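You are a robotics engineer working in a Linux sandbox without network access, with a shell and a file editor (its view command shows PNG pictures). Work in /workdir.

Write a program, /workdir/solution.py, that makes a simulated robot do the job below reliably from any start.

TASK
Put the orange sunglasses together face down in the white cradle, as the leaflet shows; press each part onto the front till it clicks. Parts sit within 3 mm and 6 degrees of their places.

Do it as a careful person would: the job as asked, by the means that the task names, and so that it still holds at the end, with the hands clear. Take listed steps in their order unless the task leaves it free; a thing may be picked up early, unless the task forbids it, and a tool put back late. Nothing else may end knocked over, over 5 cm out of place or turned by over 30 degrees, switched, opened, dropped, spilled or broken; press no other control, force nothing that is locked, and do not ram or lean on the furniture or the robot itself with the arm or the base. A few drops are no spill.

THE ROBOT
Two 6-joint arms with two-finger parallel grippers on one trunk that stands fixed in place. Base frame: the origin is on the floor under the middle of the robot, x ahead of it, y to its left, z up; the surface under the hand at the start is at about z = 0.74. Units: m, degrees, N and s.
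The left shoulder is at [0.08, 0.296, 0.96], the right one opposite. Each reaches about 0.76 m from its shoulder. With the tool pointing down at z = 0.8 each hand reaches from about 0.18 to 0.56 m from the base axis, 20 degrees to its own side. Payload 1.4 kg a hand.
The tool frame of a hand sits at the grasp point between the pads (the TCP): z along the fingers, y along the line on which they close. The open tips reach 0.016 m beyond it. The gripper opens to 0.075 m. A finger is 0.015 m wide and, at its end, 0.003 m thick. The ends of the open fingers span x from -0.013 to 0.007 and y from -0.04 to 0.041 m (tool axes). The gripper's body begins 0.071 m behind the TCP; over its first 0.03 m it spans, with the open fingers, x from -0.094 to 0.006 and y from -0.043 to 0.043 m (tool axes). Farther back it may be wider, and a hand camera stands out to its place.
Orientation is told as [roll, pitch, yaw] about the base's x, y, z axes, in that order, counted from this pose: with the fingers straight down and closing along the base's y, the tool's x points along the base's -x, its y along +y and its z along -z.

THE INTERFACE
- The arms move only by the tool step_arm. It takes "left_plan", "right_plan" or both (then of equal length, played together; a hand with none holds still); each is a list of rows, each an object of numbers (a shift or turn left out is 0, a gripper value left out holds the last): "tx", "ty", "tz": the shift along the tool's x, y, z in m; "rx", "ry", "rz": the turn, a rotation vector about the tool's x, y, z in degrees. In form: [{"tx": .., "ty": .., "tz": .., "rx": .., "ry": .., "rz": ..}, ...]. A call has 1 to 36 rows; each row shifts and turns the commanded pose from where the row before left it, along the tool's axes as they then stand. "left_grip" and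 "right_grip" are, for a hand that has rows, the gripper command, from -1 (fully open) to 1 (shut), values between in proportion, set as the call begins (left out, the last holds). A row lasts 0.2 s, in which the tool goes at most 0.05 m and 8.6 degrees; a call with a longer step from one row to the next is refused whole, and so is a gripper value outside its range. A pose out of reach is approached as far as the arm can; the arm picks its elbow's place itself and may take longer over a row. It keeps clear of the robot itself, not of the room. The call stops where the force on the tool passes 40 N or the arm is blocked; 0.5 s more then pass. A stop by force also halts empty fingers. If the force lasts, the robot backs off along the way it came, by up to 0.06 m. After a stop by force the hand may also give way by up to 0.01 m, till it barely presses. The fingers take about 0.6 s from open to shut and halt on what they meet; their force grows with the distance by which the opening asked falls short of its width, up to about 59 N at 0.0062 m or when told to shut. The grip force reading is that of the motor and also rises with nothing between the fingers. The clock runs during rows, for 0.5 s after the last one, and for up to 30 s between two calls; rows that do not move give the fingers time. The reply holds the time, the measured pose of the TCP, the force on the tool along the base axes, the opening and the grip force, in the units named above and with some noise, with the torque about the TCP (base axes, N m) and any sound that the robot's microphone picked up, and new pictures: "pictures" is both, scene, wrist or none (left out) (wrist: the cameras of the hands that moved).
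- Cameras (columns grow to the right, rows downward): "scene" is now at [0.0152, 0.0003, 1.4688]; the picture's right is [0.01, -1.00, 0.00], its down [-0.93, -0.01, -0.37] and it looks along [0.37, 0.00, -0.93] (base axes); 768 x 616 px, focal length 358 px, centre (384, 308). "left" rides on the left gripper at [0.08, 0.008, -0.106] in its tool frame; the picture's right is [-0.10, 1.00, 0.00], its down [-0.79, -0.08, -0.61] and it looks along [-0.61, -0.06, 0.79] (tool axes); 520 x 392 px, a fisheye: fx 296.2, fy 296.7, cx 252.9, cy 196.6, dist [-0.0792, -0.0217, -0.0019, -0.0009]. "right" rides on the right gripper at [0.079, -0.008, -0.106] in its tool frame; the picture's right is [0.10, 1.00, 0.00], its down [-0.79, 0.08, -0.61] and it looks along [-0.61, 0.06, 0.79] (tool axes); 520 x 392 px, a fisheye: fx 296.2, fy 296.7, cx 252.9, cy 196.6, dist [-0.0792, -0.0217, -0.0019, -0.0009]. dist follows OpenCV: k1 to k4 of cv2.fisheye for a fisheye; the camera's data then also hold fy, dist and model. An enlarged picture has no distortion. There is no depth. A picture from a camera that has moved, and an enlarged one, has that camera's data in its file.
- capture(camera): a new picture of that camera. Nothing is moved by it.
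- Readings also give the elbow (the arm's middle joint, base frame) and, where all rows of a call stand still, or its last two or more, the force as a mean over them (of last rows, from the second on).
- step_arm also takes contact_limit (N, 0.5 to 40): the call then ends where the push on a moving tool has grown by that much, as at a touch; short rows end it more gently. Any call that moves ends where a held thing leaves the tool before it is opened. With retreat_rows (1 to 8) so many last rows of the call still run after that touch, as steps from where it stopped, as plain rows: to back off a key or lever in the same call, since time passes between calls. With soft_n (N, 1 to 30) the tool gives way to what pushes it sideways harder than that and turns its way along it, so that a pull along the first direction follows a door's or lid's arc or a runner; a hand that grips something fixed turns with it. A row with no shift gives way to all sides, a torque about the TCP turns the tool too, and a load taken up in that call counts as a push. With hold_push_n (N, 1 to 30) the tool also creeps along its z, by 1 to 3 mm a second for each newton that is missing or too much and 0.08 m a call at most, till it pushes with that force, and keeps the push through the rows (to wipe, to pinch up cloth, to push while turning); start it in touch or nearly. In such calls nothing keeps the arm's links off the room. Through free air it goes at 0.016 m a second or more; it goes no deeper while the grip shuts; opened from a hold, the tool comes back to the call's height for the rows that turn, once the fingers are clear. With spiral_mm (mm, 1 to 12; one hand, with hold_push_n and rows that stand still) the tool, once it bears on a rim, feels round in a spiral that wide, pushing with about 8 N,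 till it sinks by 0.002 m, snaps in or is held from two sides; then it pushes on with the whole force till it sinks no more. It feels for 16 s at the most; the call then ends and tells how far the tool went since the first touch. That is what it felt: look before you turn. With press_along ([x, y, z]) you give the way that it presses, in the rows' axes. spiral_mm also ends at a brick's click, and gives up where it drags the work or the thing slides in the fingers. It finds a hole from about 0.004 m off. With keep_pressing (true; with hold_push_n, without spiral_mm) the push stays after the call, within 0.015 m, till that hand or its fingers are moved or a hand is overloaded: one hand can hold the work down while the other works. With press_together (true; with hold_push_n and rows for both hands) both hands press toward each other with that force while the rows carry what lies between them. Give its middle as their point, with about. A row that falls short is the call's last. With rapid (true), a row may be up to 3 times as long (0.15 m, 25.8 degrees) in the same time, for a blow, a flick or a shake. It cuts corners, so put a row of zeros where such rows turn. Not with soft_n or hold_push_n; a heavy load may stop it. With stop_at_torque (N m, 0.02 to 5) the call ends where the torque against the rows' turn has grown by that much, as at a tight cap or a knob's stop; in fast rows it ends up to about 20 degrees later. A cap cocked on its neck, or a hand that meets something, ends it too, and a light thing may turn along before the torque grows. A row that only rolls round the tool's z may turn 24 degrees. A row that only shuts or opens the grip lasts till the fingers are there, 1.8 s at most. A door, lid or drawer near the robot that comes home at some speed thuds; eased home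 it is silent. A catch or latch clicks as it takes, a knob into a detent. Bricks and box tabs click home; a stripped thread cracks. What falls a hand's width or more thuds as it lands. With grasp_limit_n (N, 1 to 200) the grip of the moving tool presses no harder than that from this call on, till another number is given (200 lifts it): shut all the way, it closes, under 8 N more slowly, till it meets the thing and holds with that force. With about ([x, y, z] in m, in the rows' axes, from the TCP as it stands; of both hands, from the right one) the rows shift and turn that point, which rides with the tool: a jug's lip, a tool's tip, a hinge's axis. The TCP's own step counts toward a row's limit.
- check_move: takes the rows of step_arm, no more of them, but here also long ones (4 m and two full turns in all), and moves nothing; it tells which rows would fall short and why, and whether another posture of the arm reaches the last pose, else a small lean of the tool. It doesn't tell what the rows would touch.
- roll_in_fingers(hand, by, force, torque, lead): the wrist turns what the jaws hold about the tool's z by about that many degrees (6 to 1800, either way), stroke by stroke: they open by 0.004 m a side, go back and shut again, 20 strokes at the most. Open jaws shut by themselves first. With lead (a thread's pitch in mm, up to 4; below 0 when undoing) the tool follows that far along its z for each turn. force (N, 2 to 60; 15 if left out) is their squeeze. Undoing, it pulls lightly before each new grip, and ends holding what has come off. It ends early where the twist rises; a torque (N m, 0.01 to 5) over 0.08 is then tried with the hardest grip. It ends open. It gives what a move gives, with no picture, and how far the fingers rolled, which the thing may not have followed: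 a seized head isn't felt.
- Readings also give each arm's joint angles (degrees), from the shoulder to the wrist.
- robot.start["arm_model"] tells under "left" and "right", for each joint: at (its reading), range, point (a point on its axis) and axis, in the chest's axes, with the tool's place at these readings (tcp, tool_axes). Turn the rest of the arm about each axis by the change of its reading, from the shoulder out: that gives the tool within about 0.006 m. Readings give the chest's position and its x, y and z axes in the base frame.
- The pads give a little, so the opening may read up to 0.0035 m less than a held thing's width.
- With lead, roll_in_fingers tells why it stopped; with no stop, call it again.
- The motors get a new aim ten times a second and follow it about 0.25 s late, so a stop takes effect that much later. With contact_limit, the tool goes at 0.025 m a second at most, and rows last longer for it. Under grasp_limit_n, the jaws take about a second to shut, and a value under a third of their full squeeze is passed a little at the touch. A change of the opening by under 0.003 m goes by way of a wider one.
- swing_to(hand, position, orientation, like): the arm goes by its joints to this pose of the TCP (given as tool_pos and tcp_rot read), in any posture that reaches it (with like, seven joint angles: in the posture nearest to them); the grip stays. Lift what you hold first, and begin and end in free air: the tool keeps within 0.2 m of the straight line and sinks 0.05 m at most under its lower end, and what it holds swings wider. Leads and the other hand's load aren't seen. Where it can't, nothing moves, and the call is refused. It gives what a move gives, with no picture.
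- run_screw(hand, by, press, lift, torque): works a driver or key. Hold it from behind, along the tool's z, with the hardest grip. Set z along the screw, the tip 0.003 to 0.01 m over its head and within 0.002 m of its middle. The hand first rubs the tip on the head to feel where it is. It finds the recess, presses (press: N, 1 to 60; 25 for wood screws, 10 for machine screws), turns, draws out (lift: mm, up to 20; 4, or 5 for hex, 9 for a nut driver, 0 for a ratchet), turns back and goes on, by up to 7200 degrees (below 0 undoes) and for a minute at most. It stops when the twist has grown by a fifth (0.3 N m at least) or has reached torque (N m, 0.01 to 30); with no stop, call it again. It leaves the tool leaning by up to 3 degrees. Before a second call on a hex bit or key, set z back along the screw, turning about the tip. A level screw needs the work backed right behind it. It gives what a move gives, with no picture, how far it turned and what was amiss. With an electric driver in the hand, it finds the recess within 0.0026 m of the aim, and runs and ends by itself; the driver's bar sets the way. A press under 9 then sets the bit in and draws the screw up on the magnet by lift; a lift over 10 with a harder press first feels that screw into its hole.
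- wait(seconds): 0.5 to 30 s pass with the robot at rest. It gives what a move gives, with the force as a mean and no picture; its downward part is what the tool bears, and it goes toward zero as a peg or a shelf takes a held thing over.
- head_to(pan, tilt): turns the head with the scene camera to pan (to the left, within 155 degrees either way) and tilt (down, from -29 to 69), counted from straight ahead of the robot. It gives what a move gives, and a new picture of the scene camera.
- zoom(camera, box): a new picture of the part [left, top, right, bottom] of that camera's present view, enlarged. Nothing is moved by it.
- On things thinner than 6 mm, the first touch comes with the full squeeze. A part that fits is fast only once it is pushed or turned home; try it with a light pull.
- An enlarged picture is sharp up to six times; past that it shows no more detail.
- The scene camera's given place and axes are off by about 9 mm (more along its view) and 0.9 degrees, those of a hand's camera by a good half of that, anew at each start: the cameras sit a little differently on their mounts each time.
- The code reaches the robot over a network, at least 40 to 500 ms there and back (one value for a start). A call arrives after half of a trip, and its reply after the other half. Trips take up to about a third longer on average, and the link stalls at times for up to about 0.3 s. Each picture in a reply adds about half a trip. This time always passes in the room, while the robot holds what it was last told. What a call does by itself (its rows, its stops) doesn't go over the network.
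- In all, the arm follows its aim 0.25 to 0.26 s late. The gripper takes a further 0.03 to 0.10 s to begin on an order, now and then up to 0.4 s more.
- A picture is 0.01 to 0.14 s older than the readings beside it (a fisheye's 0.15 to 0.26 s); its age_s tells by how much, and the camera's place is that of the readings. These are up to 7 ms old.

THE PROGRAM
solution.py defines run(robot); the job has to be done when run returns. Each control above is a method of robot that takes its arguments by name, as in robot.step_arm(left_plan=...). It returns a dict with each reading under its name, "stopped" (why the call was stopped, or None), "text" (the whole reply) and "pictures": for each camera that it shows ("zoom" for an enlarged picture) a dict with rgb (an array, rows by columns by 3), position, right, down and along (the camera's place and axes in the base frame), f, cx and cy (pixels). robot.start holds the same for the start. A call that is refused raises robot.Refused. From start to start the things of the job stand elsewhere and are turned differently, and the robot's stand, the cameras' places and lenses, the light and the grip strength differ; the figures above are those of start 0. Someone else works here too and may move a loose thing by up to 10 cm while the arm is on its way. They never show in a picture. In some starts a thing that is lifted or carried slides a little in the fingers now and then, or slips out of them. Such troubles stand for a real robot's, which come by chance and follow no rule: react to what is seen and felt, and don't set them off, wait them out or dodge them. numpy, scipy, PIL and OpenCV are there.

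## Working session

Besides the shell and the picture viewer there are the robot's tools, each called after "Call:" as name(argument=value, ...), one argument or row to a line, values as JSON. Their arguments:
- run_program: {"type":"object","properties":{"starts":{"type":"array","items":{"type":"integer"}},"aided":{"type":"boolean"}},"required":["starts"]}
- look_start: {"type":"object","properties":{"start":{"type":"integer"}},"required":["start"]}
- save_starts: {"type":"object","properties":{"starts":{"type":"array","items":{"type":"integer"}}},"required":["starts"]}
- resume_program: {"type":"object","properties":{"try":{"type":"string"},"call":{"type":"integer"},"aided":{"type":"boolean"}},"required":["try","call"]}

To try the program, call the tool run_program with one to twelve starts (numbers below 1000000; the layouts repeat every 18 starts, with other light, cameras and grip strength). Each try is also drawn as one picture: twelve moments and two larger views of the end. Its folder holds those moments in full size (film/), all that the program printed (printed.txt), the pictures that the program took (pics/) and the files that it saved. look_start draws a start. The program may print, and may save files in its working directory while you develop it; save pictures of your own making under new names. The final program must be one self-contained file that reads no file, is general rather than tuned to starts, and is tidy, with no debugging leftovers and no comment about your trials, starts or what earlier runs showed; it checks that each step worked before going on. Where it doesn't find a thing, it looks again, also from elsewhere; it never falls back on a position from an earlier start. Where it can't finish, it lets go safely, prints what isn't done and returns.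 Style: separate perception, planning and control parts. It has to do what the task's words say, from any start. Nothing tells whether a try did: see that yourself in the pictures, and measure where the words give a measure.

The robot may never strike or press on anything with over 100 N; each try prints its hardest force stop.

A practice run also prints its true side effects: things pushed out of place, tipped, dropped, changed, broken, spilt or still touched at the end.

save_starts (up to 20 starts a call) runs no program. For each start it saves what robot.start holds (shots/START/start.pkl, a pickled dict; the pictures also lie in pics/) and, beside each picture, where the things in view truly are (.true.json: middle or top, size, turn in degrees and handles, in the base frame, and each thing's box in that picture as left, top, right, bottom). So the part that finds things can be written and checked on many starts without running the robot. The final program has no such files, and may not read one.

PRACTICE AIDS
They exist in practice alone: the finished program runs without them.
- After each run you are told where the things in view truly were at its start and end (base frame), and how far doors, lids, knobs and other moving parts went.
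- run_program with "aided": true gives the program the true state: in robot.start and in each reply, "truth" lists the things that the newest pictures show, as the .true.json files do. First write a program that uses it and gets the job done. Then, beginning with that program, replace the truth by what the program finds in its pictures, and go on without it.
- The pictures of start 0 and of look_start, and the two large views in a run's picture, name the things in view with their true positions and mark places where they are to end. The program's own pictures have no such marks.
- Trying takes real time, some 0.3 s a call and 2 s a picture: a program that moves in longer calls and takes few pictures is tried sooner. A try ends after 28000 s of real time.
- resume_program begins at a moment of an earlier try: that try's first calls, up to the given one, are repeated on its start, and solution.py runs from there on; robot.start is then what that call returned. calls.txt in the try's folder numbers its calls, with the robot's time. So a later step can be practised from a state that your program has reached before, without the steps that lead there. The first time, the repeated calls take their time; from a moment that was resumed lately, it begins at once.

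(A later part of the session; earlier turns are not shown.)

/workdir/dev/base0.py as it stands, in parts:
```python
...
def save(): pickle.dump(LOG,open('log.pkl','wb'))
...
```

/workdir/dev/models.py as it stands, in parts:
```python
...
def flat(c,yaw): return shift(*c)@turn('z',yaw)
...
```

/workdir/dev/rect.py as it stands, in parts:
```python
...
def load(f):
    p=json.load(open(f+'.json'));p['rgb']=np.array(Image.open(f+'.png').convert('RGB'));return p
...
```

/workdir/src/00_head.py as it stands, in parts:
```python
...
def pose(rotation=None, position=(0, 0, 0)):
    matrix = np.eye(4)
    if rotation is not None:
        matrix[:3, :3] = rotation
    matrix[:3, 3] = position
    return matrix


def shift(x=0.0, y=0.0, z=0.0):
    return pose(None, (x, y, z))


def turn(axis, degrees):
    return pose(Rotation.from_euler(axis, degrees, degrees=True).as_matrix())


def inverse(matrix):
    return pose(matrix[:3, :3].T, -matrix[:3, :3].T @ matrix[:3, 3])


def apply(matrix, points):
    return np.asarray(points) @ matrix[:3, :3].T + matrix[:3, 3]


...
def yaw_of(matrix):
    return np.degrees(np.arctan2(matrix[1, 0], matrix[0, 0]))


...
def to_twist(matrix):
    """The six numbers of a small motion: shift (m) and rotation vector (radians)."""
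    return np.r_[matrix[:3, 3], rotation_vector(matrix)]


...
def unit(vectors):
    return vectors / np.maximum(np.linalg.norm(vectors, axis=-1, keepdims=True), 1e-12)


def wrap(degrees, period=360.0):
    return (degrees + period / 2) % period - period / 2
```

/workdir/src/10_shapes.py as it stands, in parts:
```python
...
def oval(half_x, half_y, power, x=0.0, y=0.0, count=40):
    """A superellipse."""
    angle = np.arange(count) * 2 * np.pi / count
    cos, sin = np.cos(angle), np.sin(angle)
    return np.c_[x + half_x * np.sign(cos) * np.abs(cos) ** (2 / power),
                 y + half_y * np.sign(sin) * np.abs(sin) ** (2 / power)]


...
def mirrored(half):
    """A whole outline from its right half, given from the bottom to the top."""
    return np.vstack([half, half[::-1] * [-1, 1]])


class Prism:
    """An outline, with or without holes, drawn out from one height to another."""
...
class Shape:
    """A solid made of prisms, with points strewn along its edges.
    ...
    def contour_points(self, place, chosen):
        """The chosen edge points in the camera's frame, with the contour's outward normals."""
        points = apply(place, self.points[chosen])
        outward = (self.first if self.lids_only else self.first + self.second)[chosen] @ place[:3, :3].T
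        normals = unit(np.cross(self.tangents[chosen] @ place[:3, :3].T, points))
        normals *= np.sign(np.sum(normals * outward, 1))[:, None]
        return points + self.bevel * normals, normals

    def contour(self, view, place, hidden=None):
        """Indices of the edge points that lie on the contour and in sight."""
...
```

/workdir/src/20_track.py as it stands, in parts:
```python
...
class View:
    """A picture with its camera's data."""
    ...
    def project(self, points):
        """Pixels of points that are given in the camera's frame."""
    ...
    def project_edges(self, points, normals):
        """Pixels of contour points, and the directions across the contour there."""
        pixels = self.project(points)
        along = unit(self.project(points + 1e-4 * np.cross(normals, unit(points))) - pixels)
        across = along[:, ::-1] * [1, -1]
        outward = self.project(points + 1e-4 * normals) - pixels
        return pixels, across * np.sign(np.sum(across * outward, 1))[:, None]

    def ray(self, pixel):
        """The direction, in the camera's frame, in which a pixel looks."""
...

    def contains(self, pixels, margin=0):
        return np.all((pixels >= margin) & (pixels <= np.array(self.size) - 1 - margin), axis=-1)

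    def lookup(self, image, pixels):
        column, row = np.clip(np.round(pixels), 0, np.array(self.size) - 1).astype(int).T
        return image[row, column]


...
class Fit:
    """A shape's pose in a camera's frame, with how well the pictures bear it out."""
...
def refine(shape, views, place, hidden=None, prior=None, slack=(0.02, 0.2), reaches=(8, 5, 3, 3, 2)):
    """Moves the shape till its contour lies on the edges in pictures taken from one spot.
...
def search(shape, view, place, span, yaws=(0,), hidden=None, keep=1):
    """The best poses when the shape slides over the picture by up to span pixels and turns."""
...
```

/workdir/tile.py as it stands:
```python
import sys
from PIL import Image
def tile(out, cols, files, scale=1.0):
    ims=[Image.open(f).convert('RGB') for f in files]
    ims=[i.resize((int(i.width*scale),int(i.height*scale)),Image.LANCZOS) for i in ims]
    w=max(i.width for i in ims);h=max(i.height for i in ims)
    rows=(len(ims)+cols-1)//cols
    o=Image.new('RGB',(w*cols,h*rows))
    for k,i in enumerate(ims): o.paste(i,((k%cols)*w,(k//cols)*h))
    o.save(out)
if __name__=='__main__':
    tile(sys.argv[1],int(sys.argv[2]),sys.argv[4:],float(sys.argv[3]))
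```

```bash
cd /workdir && cat > src/40_chain.py <<'EOF'

# ======================================================================================
# Planning: the arm's kinematics
# ======================================================================================

JOINTS = [0, 1, 3, 4, 5, 6]  # the third of the seven readings is a dummy
JOINT_MARGIN = 3.0


class Chain:
    """Forward and inverse kinematics of one arm, for many postures at a time."""

    def __init__(self, start, side):
        model = start["arm_model"][side]
        chest = pose(np.array(start["chest axes"]).T, start["chest position"])
        self.zero = np.array(model["at"])[JOINTS]
        self.limits = np.array(model["range"])[JOINTS].T + [[JOINT_MARGIN], [-JOINT_MARGIN]]
        self.points = apply(chest, np.array(model["point"])[JOINTS])
        self.axes = unit(np.array(model["axis"])[JOINTS] @ chest[:3, :3].T)
        tool = chest @ pose(np.array(model["tool_axes"]).T, model["tcp"])
        self.tool = pose(Rotation.from_matrix(tool[:3, :3]).as_matrix(), tool[:3, 3])

    def forward(self, angles):
        """Tool poses, and their twists per radian of each joint, for rows of joint angles."""
        angles = np.atleast_2d(angles)
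        link = np.tile(np.eye(4), (len(angles), 1, 1))
        axes, points = [], []
        for axis, point, change in zip(self.axes, self.points, np.radians(angles - self.zero).T):
            axes.append(link[:, :3, :3] @ axis)
            points.append(link[:, :3, :3] @ point + link[:, :3, 3])
            joint = np.tile(np.eye(4), (len(angles), 1, 1))
            joint[:, :3, :3] = Rotation.from_rotvec(change[:, None] * axis).as_matrix()
            joint[:, :3, 3] = point - joint[:, :3, :3] @ point
            link = link @ joint
        tools = link @ self.tool
        axes, points = np.stack(axes, 1), np.stack(points, 1)
        jacobians = np.concatenate([np.cross(axes, tools[:, None, :3, 3] - points), axes], 2)
        return tools, jacobians.transpose(0, 2, 1)

    def solve(self, goals):
        """Joint angles for tool poses, and whether each pose is reached."""
        goals = np.reshape(goals, (-1, 4, 4))
        outward = goals[:, :2, 3] - self.points[0, :2]
        bearing = np.degrees(np.arctan2(outward[:, 1], outward[:, 0]))
        heading = np.degrees(np.arctan2(-goals[:, 0, 1], goals[:, 1, 1]))
        angles = np.tile([0.0, 35, 95, 45, 90, 0], (len(goals), 1))
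        angles[:, 0], angles[:, 5] = bearing * self.axes[0, 2], wrap(heading - bearing)
        for _ in range(30):
            angles = np.clip(angles, *self.limits)
            tools, jacobians = self.forward(angles)
            turns = Rotation.from_matrix(goals[:, :3, :3] @ tools[:, :3, :3].transpose(0, 2, 1)).as_rotvec()
            errors = np.c_[goals[:, :3, 3] - tools[:, :3, 3], turns]
            reached = np.abs(errors).max(1) < 3e-4
            if reached.all():
                break
            transposed = jacobians.transpose(0, 2, 1)
            steps = np.linalg.solve(transposed @ jacobians + 2e-5 * np.eye(6), transposed @ errors[..., None])
            steps = np.degrees(steps[..., 0])
            angles = angles + steps * np.minimum(1, 20 / (np.abs(steps).max(1, keepdims=True) + 1e-9))
        return np.clip(angles, *self.limits), reached
EOF
cat > dev/reach.py <<'EOF'
exec(open('/workdir/dev/models.py').read());exec(open('/workdir/src/40_chain.py').read())
import glob
C=pickle.load(open('dev/cradles.pkl','rb'))
DOWN=pose(np.array([[0.,-1,0],[-1,0,0],[0,0,-1]]))
def grip(x,y,z,h,l): return shift(x*MM,y*MM,z*MM)@turn('z',h)@DOWN@turn('y',-l)@shift(-.004,0,-.016)
leans=np.arange(0,51,5)
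for s in range(18):
    st=pickle.load(open(f'shots/{s}/start.pkl','rb'));K={k:Chain(st,k) for k in('left','right')}
    T=json.load(open(glob.glob(f'/workdir/shots/{s}/pics/*scene.true.json')[0]))['things']
    cr=flat((*C[s][:2,3],.76),-90);out=f'{s:2d}'
    def need(side,P,Q,g,up=0.04):
        r=[]
        for W in(P,Q):
            G=np.array([[shift(z=u)@W@grip(*g,l) for u in(0,up)] for l in leans]);a,ok=K[side].solve(G);ok=(ok&(a[:,2]>0)).reshape(-1,2).all(1)
            r.append(ok)
        ok=r[0]&r[1]
        return f'{leans[ok][0]:2d}' if ok.any() else ' -'
    n=0
    for t in T:
        P=flat((*t['centre'][:2],t['foot_top_z'][0]),t['yaw'])
        if t['name']=='frame front': out+=' F '+need('left',P,cr,(0,0,0,0))+need('left',P,cr,(0,0,0,-90)).rjust(3)
        if t['name']=='sun lens':
            out+=' L '+' '.join(need('left',P,cr@shift(x,0,.003),(0,0,0,h)) for x in(-.0345,.0345) for h in(0,-90))
        if t['name']=='nose pad': out+=' P '+' '.join(need(k,P,cr@shift(0,.0115,.005),(0,0,4,0)) for k in K)
        if t['name']=='brow bar': out+=' B '+' '.join(min([need(k,P@turn('z',f),cr@shift(0,.026,.005),(17*sg,0,4,-90*sg)) for f in(0,180)],key=lambda v:99 if '-' in v else int(v)) for k,sg in zip(K,(1,-1)))
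        if t['name']=='temple arm': out+=' T '+need('right',P,cr@shift(-.0675 if n==0 else .0675,.015,.005),(0,0,85,0));n+=1
    print(out)
print(st['arm_model']['right']['axis'],st['arm_model']['right']['range'])
print(K['left'].solve(flat((.45,.1,.8),-90)@DOWN),K['right'].solve(flat((.45,-.1,.8),-90)@DOWN))
EOF
python3 dev/reach.py
```

```text
 0 F  0  0 L  0  0  5  0 L  0  0  5  0 P  -  - B 20  - T 40 T 15
 1 F  0  0 L  0  0  0  0 L  0  0  0  0 P  -  - B  0  0 T  0 T  0
 2 F  5  5 L  0  0 10 10 L  0  0 10 10 P  -  5 B  - 10 T 25 T  5
 3 F  0  0 L  0  0  0  0 L  0  0  0  0 P  -  - B  0 35 T 50 T 20
 4 F  0  0 L  0  0  0  0 L  0  0  0  0 P  - 15 B  - 35 T 45 T 10
 5 F  0  0 L  0  0  0  0 L  0  0  0  0 P  -  5 B  - 15 T 35 T  5
 6 F 10  0 L  0  0  0  0 L  0  0  0  0 P  - 25 B  0 30 T  - T 20
 7 F 20 40 L  5  0 10 10 L  5  0 10 10 P  - 30 B 20 40 T 50 T 25
 8 F  0  0 L  0  0  0  0 L  0  0  0  0 P  0  0 B 20  5 T 25 T  0
 9 F  0  0 L  0  0  0  0 L  0  0  0  0 P  0  0 B  0  5 T 20 T  0
10 F 15 15 L 10  5 20 20 L 10  5 20 20 P  -  - B  - 30 T 35 T 25
11 F  0  0 L  0  0  0  0 L  0  0  0  0 P  -  - B  0 40 T 45 T 15
12 F  0  0 L  0  0  0  0 L  0  0  0  0 P  0  - B  -  5 T 20 T  0
13 F 10  5 L  5  0 15 15 L  5  0 15 15 P 10 10 B  - 35 T 30 T 10
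14 F  0  0 L  0  0  0  0 L  0  0  0  0 P  0 30 B  0 35 T  - T 20
15 F  5  0 L  0  0  0  0 L  0  0  0  0 P  -  5 B  0 10 T 30 T  5
16 F  0  0 L  0  -  0  - L  0  0  0  0 P  -  - B  0 20 T 40 T 10
17 F  0  0 L  0  0  0  0 L  0  0  0  0 P  -  5 B 45 15 T 35 T  0
[[0.0, 0.0, 1.0], [-0.6886, 0.7252, 0.0], [0.0, 0.0, 0.0], [-0.6886, 0.7252, 0.0], [-0.6886, 0.7252, 0.0], [-0.7251, -0.6885, -0.0083], [0.0018, 0.0101, -0.9999]] [[-148.0, 173.0], [-88.0, 118.0], [0.0, 0.0], [2.0, 175.0], [-88.0, 88.0], [2.0, 178.0], [-118.0, 118.0]]
(array([[24.77334821, 54.90019249, 65.31994536, 59.78582894, 89.99997129,
        24.74630364]]), array([ True])) (array([[24.71717355, 54.83796778, 65.45711677, 59.70865137, 89.99896923,
        24.73996243]]), array([ True]))
```

```bash
cd /workdir && python3 - <<'EOF'
s=open('src/40_chain.py').read()
s=s.replace("angles[:, 0], angles[:, 5] = bearing * self.axes[0, 2], wrap(heading - bearing)","angles[:, [0, 5]] = np.c_[bearing, wrap(bearing - heading)] * self.axes[0, 2]")
open('src/40_chain.py','w').write(s)
s=open('dev/reach.py').read()
s=s.replace("leans=np.arange(0,51,5)","leans=np.arange(0,71,5)").replace("up=0.04","up=0.025")
s=s.replace("out+=' T '+need('right',P,cr@shift(-.0675 if n==0 else .0675,.015,.005),(0,0,85,0));n+=1","out+=' T '+' '.join(need(k,P,cr@shift(-.0675 if n==0 else .0675,.015,.014),(0,0,70,h),.035) for k,h in(('right',0),('right',90),('left',0),('left',-90)));n+=1")
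s=s.replace("for k in K)\n        if t['name']=='brow","for k in K)\n        if t['name']=='brow").replace("if t['name']=='frame front'","if 0").replace("if t['name']=='sun lens'","if 0")
open('dev/reach2.py','w').write(s)
EOF
python3 dev/reach2.py | head -18
```

```text
 0 P  - 15 B 15  - T 40 40 50 50 T 10 15 70 65
 1 P  -  - B  0  0 T  0  0 55 35 T  0  0  - 50
 2 P  -  5 B  - 10 T 25 25 55 70 T  5  0 70  -
 3 P  -  - B  0 35 T 50 45 35 20 T 20 20  - 30
 4 P  - 15 B  - 35 T 45 35 40 35 T 10 10 60 45
 5 P  -  5 B  - 15 T 30 30  - 20 T  5  0  - 35
 6 P  - 25 B  0 30 T 55 45 15 15 T 15 15 35 25
 7 P 55 30 B 15 40 T 45 50 70 40 T 20 25  - 55
 8 P  0  0 B 20  5 T 25 20 60 35 T  0  0  - 50
 9 P  0  0 B  0  5 T 20 20 20 20 T  0  0 45 30
10 P  - 15 B  - 30 T 35  -  -  - T 20  -  -  -
11 P  -  - B  0 40 T 45 40 25 55 T 10 15 35 60
12 P  0  - B  -  5 T 20 15 30 20 T  0  0 60 35
13 P 10 10 B  - 35 T 30 35 50 65 T 10 10 65 70
14 P  0 30 B  0 30 T 60 45 15 15 T 20 20 25 30
15 P  -  5 B  0 10 T 30 25 55 35 T  5  0  - 50
16 P  -  - B  0 20 T 40 35  0  0 T  5  5  - 15
17 P  -  5 B 40 10 T 35 25 20 35 T  0  0 30 45
```

```bash
cd /workdir && cat > src/15_things.py <<'EOF'

def front_outline(margin=0.0):
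    """The outline of the front; its origin lies between the lenses, its y points to the brow."""
    rim = oval(30.75 + margin, 25.36 + margin, 2.6, LENS_X)
    end = [[64.9 + margin, 7.1 - margin], [73.5 + margin, 7.1 - margin],
           [73.5 + margin, 23 + margin], [66 + margin, 23 + margin]]
    return mirrored(np.vstack([[[3.5 - margin, 2.1 - margin]], rim[20:], rim[:1], end,
                               arc(59, 24.15, 7 + margin, 0, 90)]))


def front_shape(sunk_to=0.0, glazed=False):
    """The front from a height up, with empty or filled rims."""
    def holes(half_x, half_y):
        return [] if glazed else [oval(half_x, half_y, 2.9, side * LENS_X) for side in SIDES]

    prisms = [Prism(front_outline(), sunk_to, LEDGE_Z, holes(24, 18.5)),
              Prism(front_outline(), LEDGE_Z, FACE_Z, holes(26.4, 20.9))]
    for side in SIDES:
        prisms.append(Prism(box(6.05, 7.95, 0, side * 67.45, 15.05), FACE_Z, SOCKET_Z))
        prisms.append(Prism(oval(1.8, 1.8, 2, side * 22, 26, 12), FACE_Z, 11))
    return Shape(prisms, "orange", 0.7)


def cradle_shape():
    """The two walls of the cradle, in the frame of the front that lies in it."""
    slot, near, far = 18.1, -39.8, 46.0
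    pocket = front_outline(1.09)
    pocket = pocket[:len(pocket) // 2]
    pocket = pocket[pocket[:, 0] > slot + 1]
    wall = np.vstack([[[slot, near]], arc(80, near + 7.9, 7.9, -90, 0), arc(80, far - 7.9, 7.9, 0, 90),
                      [[slot, far], [slot, pocket[-1, 1]]], pocket[::-1], [[slot, -23.0]]])
    return Shape([Prism(wall, 0, WALL_Z), Prism(wall[::-1] * [-1, 1], 0, WALL_Z)], "white", lids_only=True)


def pad_shape():
    top = mirrored(np.vstack([[[3.2, -7.45]], arc(8.73, -18.38, 2.06, -163, 17, 7), [[6.45, -4]],
                              arc(4.55, 5.6, 1.9, 0, 90)]))
    return Shape([Prism(top, 7, 13), Prism(box(6.45, 7.5, 1.9), 0, 7)], "white", 0.5, 0.6)


def temple_shape():
    """A temple on end; its origin lies on the shoulder above the tang, its hook points to -y."""
    outline = np.array([[5.7, 0], [3.26, 92.4], [-17.1, 129.6], [-24.1, 125.7], [-3.26, 90.7], [-5.7, 0]])
    on_edge = pose([[0, 0, 1], [1, 0, 0], [0, 1, 0]])
    return Shape([Prism(outline, -2.33, 2.33, place=on_edge)], "orange", 0.3)


def finger_shape(opening, whole=False):
    """The fingertips in the tool's frame or, if whole, all of the gripper that its camera sees."""
    levels = [(-30, 1.37, 15.29), (-11.18, 0.21, 7.71), (16, 0, 2.85)]  # height, inner and outer face
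    prisms = []
    if whole:
        levels.insert(0, (-58, 1.4, 30))
        prisms.append(Prism(box(53, 70, 0, -41), -100, -54))
    for side in SIDES:
        def section(z, inner, outer):
            far, inner, outer = -4.07 - 0.94 * (16 - z), opening / 2 / MM + inner, opening / 2 / MM + outer
            return np.array([[far, inner], [7, inner], [7, outer], [far, outer]])[::side] * [1, side]

        prisms += [Prism(section(*low), low[0], high[0], top=section(*high))
                   for low, high in zip(levels, levels[1:])]
    return Shape(prisms, "black", 0.1, 0.7)


SIDES = (1, -1)
LENS_X, WALL_Z, LEDGE_Z, FACE_Z, SOCKET_Z = 34.5, 3.0, 3.1, 5.1, 14.2

CRADLE = cradle_shape()
FRONT = front_shape()
LENS = Shape([Prism(oval(26, 20.5, 2.8), 0, 4)], "green", 0.7)
PAD = pad_shape()
BAR = Shape([Prism(box(42.5, 4.5, 4.4), 0, 12)], "black", 0.7)
TEMPLE = temple_shape()
EOF
python3 tile.py pics/t2.png 4 0.52 shots/{1,3,6,7,10,11,13,14,16,17,9,12}/pics/000_scene.png
```

```text
(no output)
```

View /workdir/pics/t2.png

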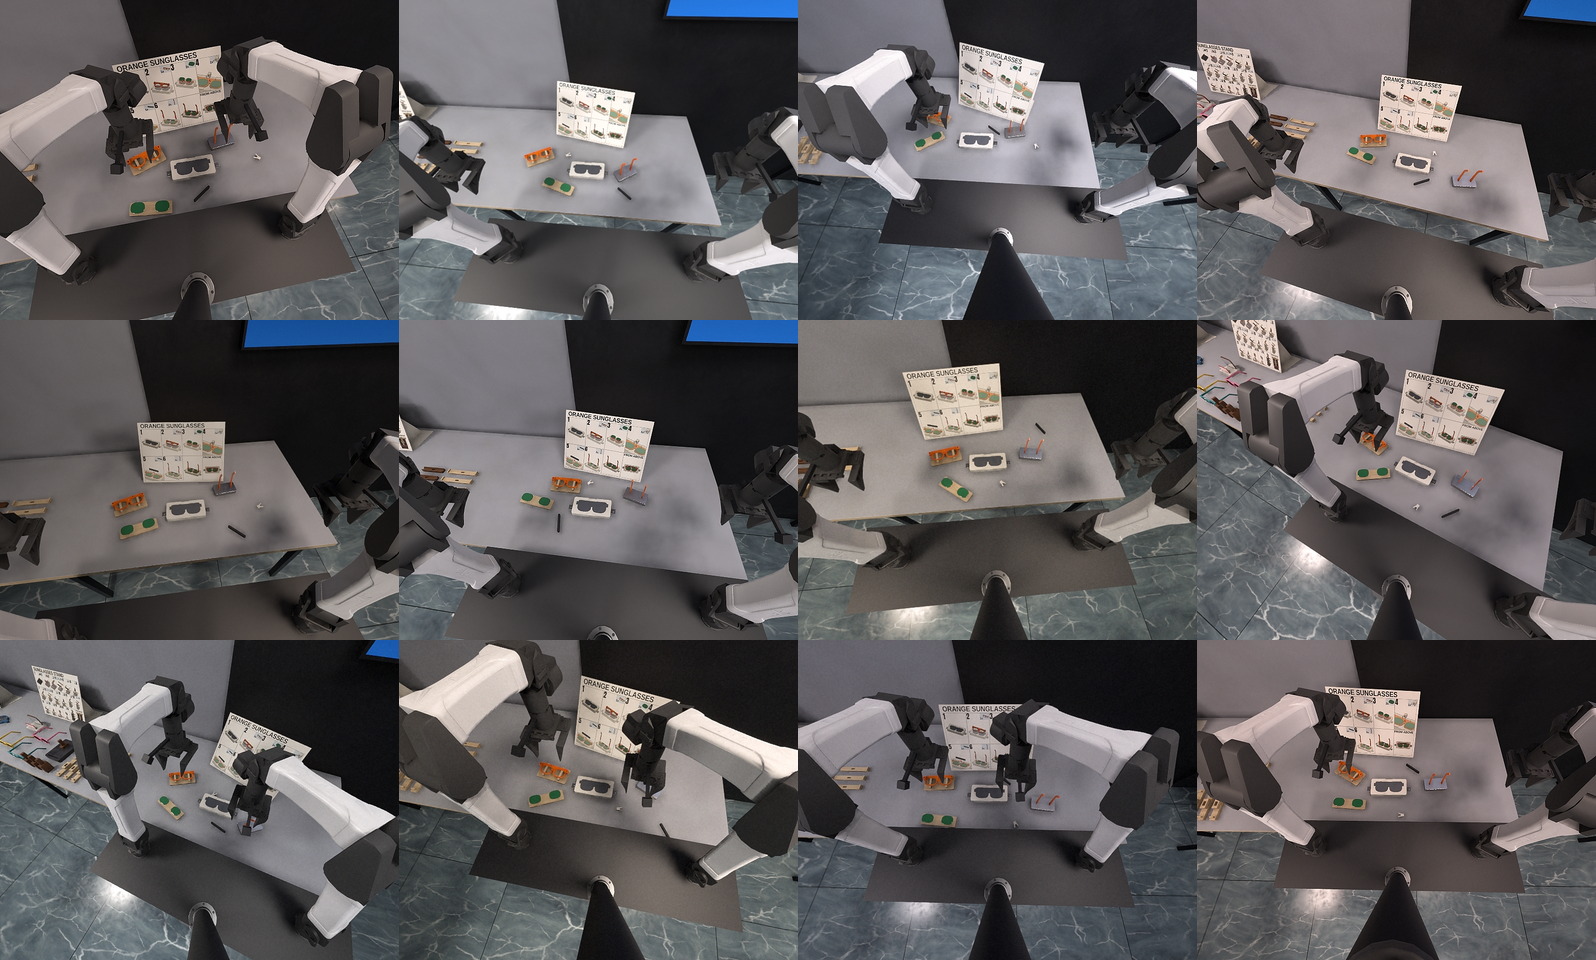

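```bash
cd /workdir && cat > dev/lib.py <<'EOF'
import sys,pickle,json,glob,os
for f in sorted(glob.glob('/workdir/src/[0-8]*.py')): exec(compile(open(f).read(),f,'exec'))
from PIL import Image
sys.path.insert(0,'/workdir/dev');from sheet import sheet
def flat(c,yaw): return shift(*c)@turn('z',yaw)
def load(path):
    j=json.load(open(path[:-4]+'.json'));j['rgb']=np.array(Image.open(path).convert('RGB'));return View(j)
def overlay(view,shape,place,hidden=None,im=None,col=(0,255,255),up=1):
    if im is None: im=cv2.resize(view.rgb.astype(np.uint8),None,fx=up,fy=up,interpolation=cv2.INTER_CUBIC)
    ch=shape.contour(view,place,hidden);px,_=view.project_edges(*shape.contour_points(place,ch))
    for u in (px+.5)*up-.5: cv2.circle(im,tuple(np.round(u*8).astype(int)),5,col,-1,cv2.LINE_AA,3)
    return im
def truth(s): return json.load(open(glob.glob(f'/workdir/shots/{s}/pics/*scene.true.json')[0]))['things']
def start(s): return pickle.load(open(f'/workdir/shots/{s}/start.pkl','rb'))
def tw(M): return np.round(to_twist(M)*[1e3,1e3,1e3,57.3,57.3,57.3],1)
EOF
cat > dev/col.py <<'EOF'
exec(open('/workdir/dev/lib.py').read())
ims=[]
for s in (3,6,7,10,11,13,14,1):
    v=View(start(s)['pictures']['scene'])
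    X,Y=np.meshgrid(np.linspace(.3,.5,15),np.linspace(-.3,.3,30));px=v.project(apply(inverse(v.camera),np.c_[X.ravel(),Y.ravel(),0*X.ravel()+.74]))
    t=np.median(v.lookup(v.rgb,px),0);n=cv2.GaussianBlur(v.rgb,(0,0),.6)/t;r,g,b=cv2.split(n)
    warm=(r-b)/(r+b+.1);lum=n.mean(2)
    c=v.project(apply(inverse(v.camera),np.array([.5,0,.78]))).astype(int)
    sl=np.s_[max(0,c[1]-150):c[1]+110,c[0]-200:c[0]+200]
    ims+=[np.dstack([np.clip(warm[sl]*1200+60,0,255)]*3).astype('u1'),np.dstack([np.clip(lum[sl]*140,0,255)]*3).astype('u1')]
    print(s,t)
Image.fromarray(np.vstack([np.hstack([i[:260] for i in ims[k:k+4]]) for k in range(0,16,4)])).save('pics/t1.png')
EOF
python3 dev/col.py
```

```text
3 [146. 144. 148.]
6 [163. 160. 169.]
7 [159.5 148.  149. ]
10 [123. 115. 112.]
11 [125. 122. 126.]
13 [139.5 132.  127. ]
14 [125. 117. 121.]
1 [112.5  99.5  97. ]
```

View /workdir/pics/t1.png

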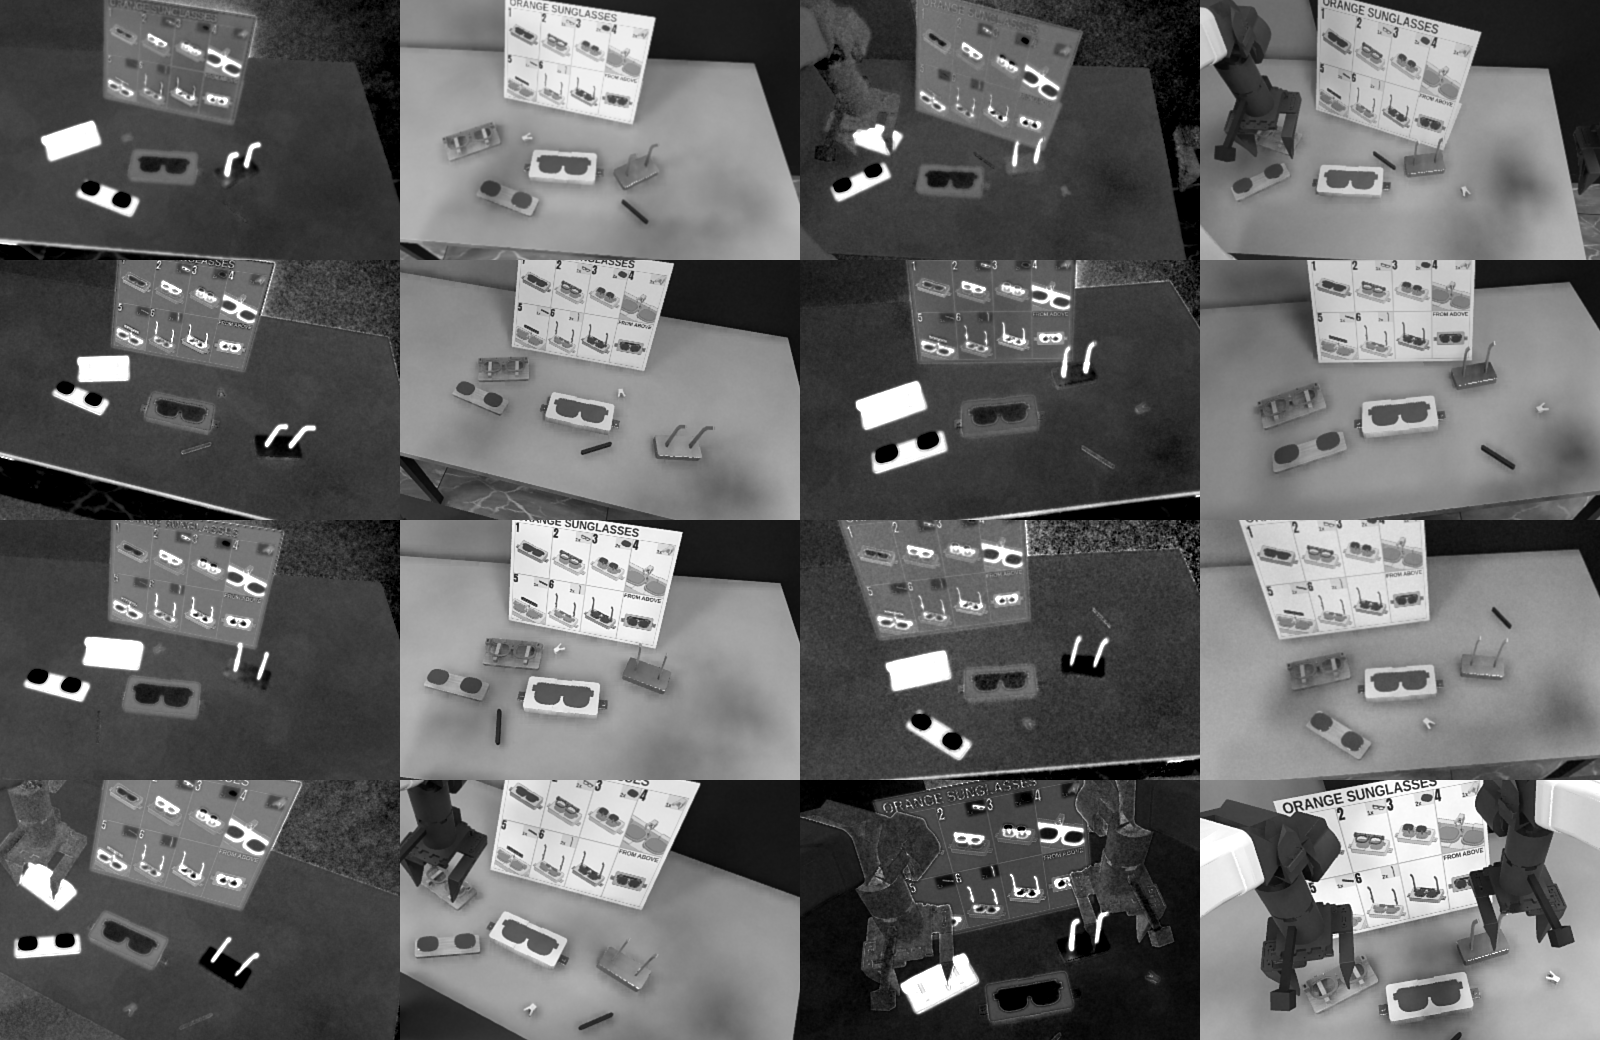

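```bash
cd /workdir && cat >> src/15_things.py <<'EOF'


class Kind:
    """A sort of thing: its shape, the heights above the table at which it rests, and its symmetry."""

    def __init__(self, name, shape, rests, period=360):
        self.name, self.shape, self.period = name, shape, period
        self.rests = [TABLE_Z + rest * MM for rest in rests]
EOF
python3 - <<'EOF'
s=open('/workdir/src/15_things.py').read()
i=s.index('SIDES = (1, -1)');j=s.index('class Kind:')
s=s[:i]+s[j:]+'''

TABLE_Z = 0.74
SIDES = (1, -1)
LENS_X, WALL_Z, LEDGE_Z, FACE_Z, SOCKET_Z, TANG = 34.5, 3.0, 3.1, 5.1, 14.2, 9.0
LEAFLET_WIDTH, LEAFLET_DEPTH, LEAFLET_HEIGHT = 0.42, 0.193, 0.265

CRADLE = Kind("cradle", cradle_shape(), [20])
FRONT = Kind("front", front_shape(), [24, 0])
LENS = Kind("lens", Shape([Prism(oval(26, 20.5, 2.8), 0, 4)], "green", 0.7), [24, 0], 180)
PAD = Kind("nose pad", pad_shape(), [0])
BAR = Kind("brow bar", Shape([Prism(box(42.5, 4.5, 4.4), 0, 12)], "black", 0.7), [0], 180)
TEMPLE = Kind("temple", temple_shape(), [20])
'''
open('/workdir/src/15_things.py','w').write(s)
s=open('/workdir/src/20_track.py').read()
s=s.replace('''    def contains(self, pixels''','''    def on_plane(self, pixels, height):
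        """Where the rays through pixels meet a level plane, in the base frame."""
        rays = np.array([self.ray(pixel) for pixel in np.reshape(pixels, (-1, 2))]) @ self.camera[:3, :3].T
        return self.camera[:3, 3] + rays * (height - self.camera[2, 3]) / np.minimum(rays[:, 2:], -0.05)

    def box_around(self, points, margin, least):
        """A square part of the picture that holds points of the camera's frame."""
        pixels = np.clip(self.project(points), 0, self.size)
        low, high = pixels.min(0), pixels.max(0)
        half = max((high - low).max() / 2 + margin * self.focal / np.linalg.norm(points.mean(0)), least / 2)
        half = min(half, min(self.size) / 2)
        middle = np.clip((low + high) / 2, half, np.array(self.size) - half)
        return [float(value) for value in np.r_[middle - half, middle + half]]

    def contains(self, pixels''')
s+='''

def acquire(shape, views, place, span, yaws, slack, hidden=None, keep=3):
    """The best fit within span (metres) of a pose, at any of these turns about its z."""
    hidden = hidden or [None] * len(views)
    pixels = span * views[0].focal / np.linalg.norm(apply(place, shape.middle))
    fits = []
    for candidate in search(shape, views[0], place, pixels, yaws, hidden[0], keep):
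        turned = place @ turn("z", yaw_of(inverse(place) @ candidate))
        prior = pose(turned[:3, :3], candidate[:3, 3])
        fits.append(refine(shape, views, candidate, hidden, prior, slack, (12, 8, 5, 3, 3, 2)))
    return max(fits, key=lambda fit: fit.support * fit.count, default=Fit(place, 0.0, 0, np.zeros((6, 6))))
'''
open('/workdir/src/20_track.py','w').write(s)
EOF
cat > src/30_scene.py <<'EOF'

# ======================================================================================
# Perception: finding the things with the scene camera
# ======================================================================================

WORK_AREA = np.array([[0.08, -0.62], [0.85, 0.58]])


def colour_masks(view):
    """Masks of each tone, from strict to lenient, with the table's colour taken as grey."""
    grid = np.stack(np.meshgrid(np.linspace(0.3, 0.5, 15), np.linspace(-0.3, 0.3, 30), TABLE_Z), -1)
    table = np.median(view.lookup(view.rgb, view.project(apply(inverse(view.camera), grid.reshape(-1, 3)))), 0)
    red, green, blue = cv2.split((cv2.GaussianBlur(view.rgb, (0, 0), 0.6) / table).astype(np.float32))
    light = (red + green + blue) / 3
    around = cv2.medianBlur(np.clip(light * 100, 1, 255).astype(np.uint8), 61) / 100
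    warmth = (red - blue) / (red + blue + 0.1)
    greenness = (green - red) / (green + red + 0.1)
    return {"orange": [warmth > level for level in (0.55, 0.42, 0.3)],
            "green": [greenness > level for level in (0.25, 0.12)],
            "black": [(light < level * around) & (greenness < 0.12) & (warmth < 0.2) for level in (0.45, 0.65)],
            "white": [(light > level * around) & (warmth < 0.15) for level in (1.2, 1.12, 1.06)],
            "paper": [(light > 0.9) & (warmth < 0.15) & (cv2.GaussianBlur(warmth, (0, 0), 1.5) > level)
                      for level in (0.025, 0.015, 0.035)]}


def hulls(mask, least_area):
    outlines = cv2.findContours(mask.astype(np.uint8), cv2.RETR_EXTERNAL, cv2.CHAIN_APPROX_SIMPLE)[0]
    found = [cv2.convexHull(outline) for outline in outlines]
    return sorted((hull for hull in found if cv2.contourArea(hull) >= least_area), key=cv2.contourArea)[::-1]


def extent(points):
    """The middle, the length and width, and the heading of the least rectangle round points."""
    middle, size, heading = cv2.minAreaRect(np.float32(points[:, :2] / MM))
    return np.array(middle) * MM, np.sort(size)[::-1] * MM, heading + 90 * (size[1] > size[0])


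def in_work_area(point):
    return bool(np.all((point[:2] > WORK_AREA[0]) & (point[:2] < WORK_AREA[1])))


def find_leaflet(view, masks):
    """The pose of the leaflet's foot, with y pointing behind it, and its outline in the picture."""
    for mask in masks["paper"]:
        for hull in hulls(cv2.morphologyEx(mask.astype(np.uint8), cv2.MORPH_OPEN, np.ones((5, 5))), 4000):
            corners = view.on_plane(cv2.approxPolyDP(hull, 0.03 * cv2.arcLength(hull, True), True), TABLE_Z)
            near = corners[np.argsort(corners[:, 0])[:2]]
            left, right = near[np.argsort(-near[:, 1])]
            if abs(np.linalg.norm(right - left) - LEAFLET_WIDTH) < 0.04 and in_work_area((left + right) / 2):
                heading = np.degrees(np.arctan2(*(right - left)[1::-1]))
                return shift(*(left + right) / 2) @ turn("z", heading), hull
    return None, None


def candidates(view, masks, kind, height):
    """Level poses at which a blob has about this kind's colour and size, the likeliest first."""
    middle_z = height + kind.shape.middle[2]
    rated = []
    for mask in masks[kind.shape.tone]:
        for hull in hulls(mask, 8):
            middle, size, heading = extent(view.on_plane(hull, middle_z))
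            place = shift(*middle, middle_z) @ turn("z", heading) @ shift(*-kind.shape.middle)
            if in_work_area(middle):
                pixels = view.project(apply(inverse(view.camera) @ place, kind.shape.points))
                expected = extent(view.on_plane(cv2.convexHull(np.float32(pixels)), middle_z))[1]
                rated.append((np.abs(np.log((size + 0.012) / (expected + 0.01))) @ [1.5, 1.0], place))
    return [place for misfit, place in sorted(rated, key=lambda item: item[0]) if misfit < 0.9]


def middle_of(kind, place):
    return apply(place, kind.shape.middle)


class Scene:
    """What the head's camera sees of the table."""

    def __init__(self, robot):
        self.robot = robot
        self.view = self.masks = self.leaflet = self.leaflet_outline = None

    def look(self, pan=0.0, tilt=57.0):
        self.view = View(self.robot.head_to(pan=pan, tilt=tilt)["pictures"]["scene"])
        self.masks = colour_masks(self.view)
        leaflet, self.leaflet_outline = find_leaflet(self.view, self.masks)
        self.leaflet = self.leaflet if leaflet is None else leaflet

    def printed(self, point):
        """Whether what seems to be at a point is a picture on the leaflet."""
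        if self.leaflet_outline is None:
            return False
        pixel = self.view.project(apply(inverse(self.view.camera), point))
        _, behind, above = apply(inverse(self.leaflet), point)
        return (cv2.pointPolygonTest(self.leaflet_outline, tuple(map(float, pixel)), False) > 0
                and behind > above * LEAFLET_DEPTH / 2 / LEAFLET_HEIGHT - 0.01)

    def enlarge(self, points, margin):
        box = self.view.box_around(apply(inverse(self.view.camera), points), margin, 104)
        return View(self.robot.zoom(camera="scene", box=box)["pictures"]["zoom"])

    def confirm(self, kind, guess):
        """The pose of a thing near a guess, by an enlarged picture, or None."""
        view = self.enlarge(apply(guess, kind.shape.points), 0.03)
        fit = acquire(kind.shape, [view], inverse(view.camera) @ guess, 0.025, np.arange(0, kind.period, 7.5),
                      (0.03, 0.03, 0.02, 0.015, 0.015, 0.3))
        if fit.support < 0.6:
            return None
        seen = view.camera @ fit.place
        height = min(kind.rests, key=lambda rest: abs(rest - seen[2, 3]) + 0.008 * (rest != kind.rests[0]))
        middle = view.on_plane(view.project(middle_of(kind, fit.place)), height + kind.shape.middle[2])[0]
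        return shift(*middle) @ turn("z", yaw_of(seen)) @ shift(*-kind.shape.middle)

    def find(self, kind, count=1, ignore=lambda point: False):
        """The poses of up to so many things of a kind."""
        found, tried = [], []
        for guess in candidates(self.view, self.masks, kind, kind.rests[0]):
            middle = middle_of(kind, guess)
            if len(found) == count or len(tried) >= count + 4:
                break
            if self.printed(middle) or ignore(middle) or any(np.linalg.norm(middle - at) < 0.02 for at in tried):
                continue
            tried.append(middle)
            place = self.confirm(kind, guess)
            if place is not None and all(np.linalg.norm(place[:3, 3] - at[:3, 3]) > 0.02 for at in found):
                found.append(place)
        return found
EOF
cat > dev/t_scene.py <<'EOF'
exec(open('/workdir/dev/lib.py').read())
import time
C=pickle.load(open('dev/cradles.pkl','rb'))
N={'frame front':FRONT,'sun lens':LENS,'nose pad':PAD,'brow bar':BAR,'temple arm':TEMPLE}
for s in range(18):
    v=View(start(s)['pictures']['scene']);t0=time.time();m=colour_masks(v);S=Scene(None);S.view=v;S.leaflet,S.leaflet_outline=find_leaflet(v,m)
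    out=f'{s:2d} leaf '+(str(np.round(S.leaflet[:2,3],2))+f'{yaw_of(S.leaflet):.0f}' if S.leaflet is not None else 'NONE')
    for k,c in [(N[t['name']],t['centre']) for t in truth(s) if t['name'] in N]+[(CRADLE,C[s][:3,3])]:
        tried=[]
        for g in candidates(v,m,k,k.rests[0]):
            p=middle_of(k,g)
            if not S.printed(p) and all(np.linalg.norm(p-a)>.02 for a in tried):tried.append(p)
        d=[np.linalg.norm(p[:2]-c[:2]) for p in tried]
        out+=f' {k.name[:3]}:'+(f'{np.argmin(d)}/{len(d)}({min(d)*1e3:.0f})' if d else '-')
    print(out,round(time.time()-t0,1))
EOF
python3 dev/t_scene.py
```

```text
 0 leaf [ 0.66 -0.04]-89 fro:- len:1/2(2) len:0/2(1) nos:0/24(2) bro:0/4(1) tem:- tem:- cra:0/12(3) 1.5
 1 leaf NONE fro:0/1(54) len:1/4(26) len:0/4(24) nos:3/25(18) bro:0/14(24) tem:0/3(24) tem:2/3(21) cra:0/9(2) 1.0
 2 leaf NONE fro:- len:0/2(3) len:1/2(5) nos:3/34(14) bro:0/3(13) tem:- tem:- cra:7/10(23) 1.2
 3 leaf [0.68 0.11]-99 fro:0/1(13) len:1/2(6) len:0/2(5) nos:2/20(5) bro:0/3(2) tem:1/2(3) tem:0/2(4) cra:0/7(1) 0.9
 4 leaf NONE fro:- len:1/2(7) len:0/2(7) nos:0/34(7) bro:0/5(10) tem:1/2(50) tem:1/2(11) cra:0/12(1) 1.2
 5 leaf [0.61 0.09]-100 fro:0/1(17) len:1/2(13) len:0/2(12) nos:0/19(10) bro:0/2(8) tem:1/2(14) tem:0/2(13) cra:0/3(4) 0.8
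 6 leaf [0.62 0.07]-103 fro:- len:1/2(18) len:0/2(17) nos:0/14(17) bro:0/3(15) tem:- tem:- cra:0/14(2) 0.8
 7 leaf [0.7 0.1]-89 fro:0/1(19) len:0/2(12) len:1/2(11) nos:0/23(9) bro:0/7(10) tem:1/2(11) tem:0/2(12) cra:0/11(2) 0.8
 8 leaf NONE fro:0/1(22) len:0/2(13) len:1/2(14) nos:0/27(16) bro:0/7(11) tem:1/2(15) tem:0/2(16) cra:1/16(5) 1.0
 9 leaf NONE fro:0/2(12) len:1/2(14) len:0/2(9) nos:0/20(3) bro:6/7(15) tem:1/2(9) tem:0/2(12) cra:7/9(38) 1.4
10 leaf [0.69 0.02]-96 fro:0/1(15) len:0/2(8) len:1/2(7) nos:0/20(1) bro:0/5(5) tem:0/1(50) tem:0/1(12) cra:0/5(1) 0.9
11 leaf [0.64 0.06]-96 fro:0/1(23) len:0/2(28) len:1/2(27) nos:0/26(27) bro:0/7(27) tem:- tem:- cra:0/9(1) 0.9
12 leaf NONE fro:0/1(47) len:1/2(12) len:0/2(9) nos:0/17(5) bro:0/5(5) tem:1/3(5) tem:0/3(6) cra:0/12(2) 0.9
13 leaf [0.69 0.12]-85 fro:0/1(22) len:0/2(21) len:1/2(19) nos:0/21(20) bro:0/3(24) tem:- tem:- cra:0/7(7) 1.0
14 leaf [0.6  0.13]-79 fro:0/1(16) len:1/2(3) len:0/2(2) nos:0/25(2) bro:0/4(2) tem:- tem:- cra:1/10(2) 0.8
15 leaf [0.65 0.05]-99 fro:- len:1/2(4) len:0/2(5) nos:2/24(7) bro:0/4(4) tem:1/2(4) tem:0/2(3) cra:1/6(3) 0.6
16 leaf NONE fro:0/1(19) len:0/2(13) len:1/2(13) nos:14/31(182) bro:0/8(15) tem:- tem:- cra:7/11(22) 1.1
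17 leaf NONE fro:0/1(6) len:1/2(5) len:0/2(4) nos:7/35(11) bro:0/8(11) tem:- tem:- cra:2/25(8) 1.5
```

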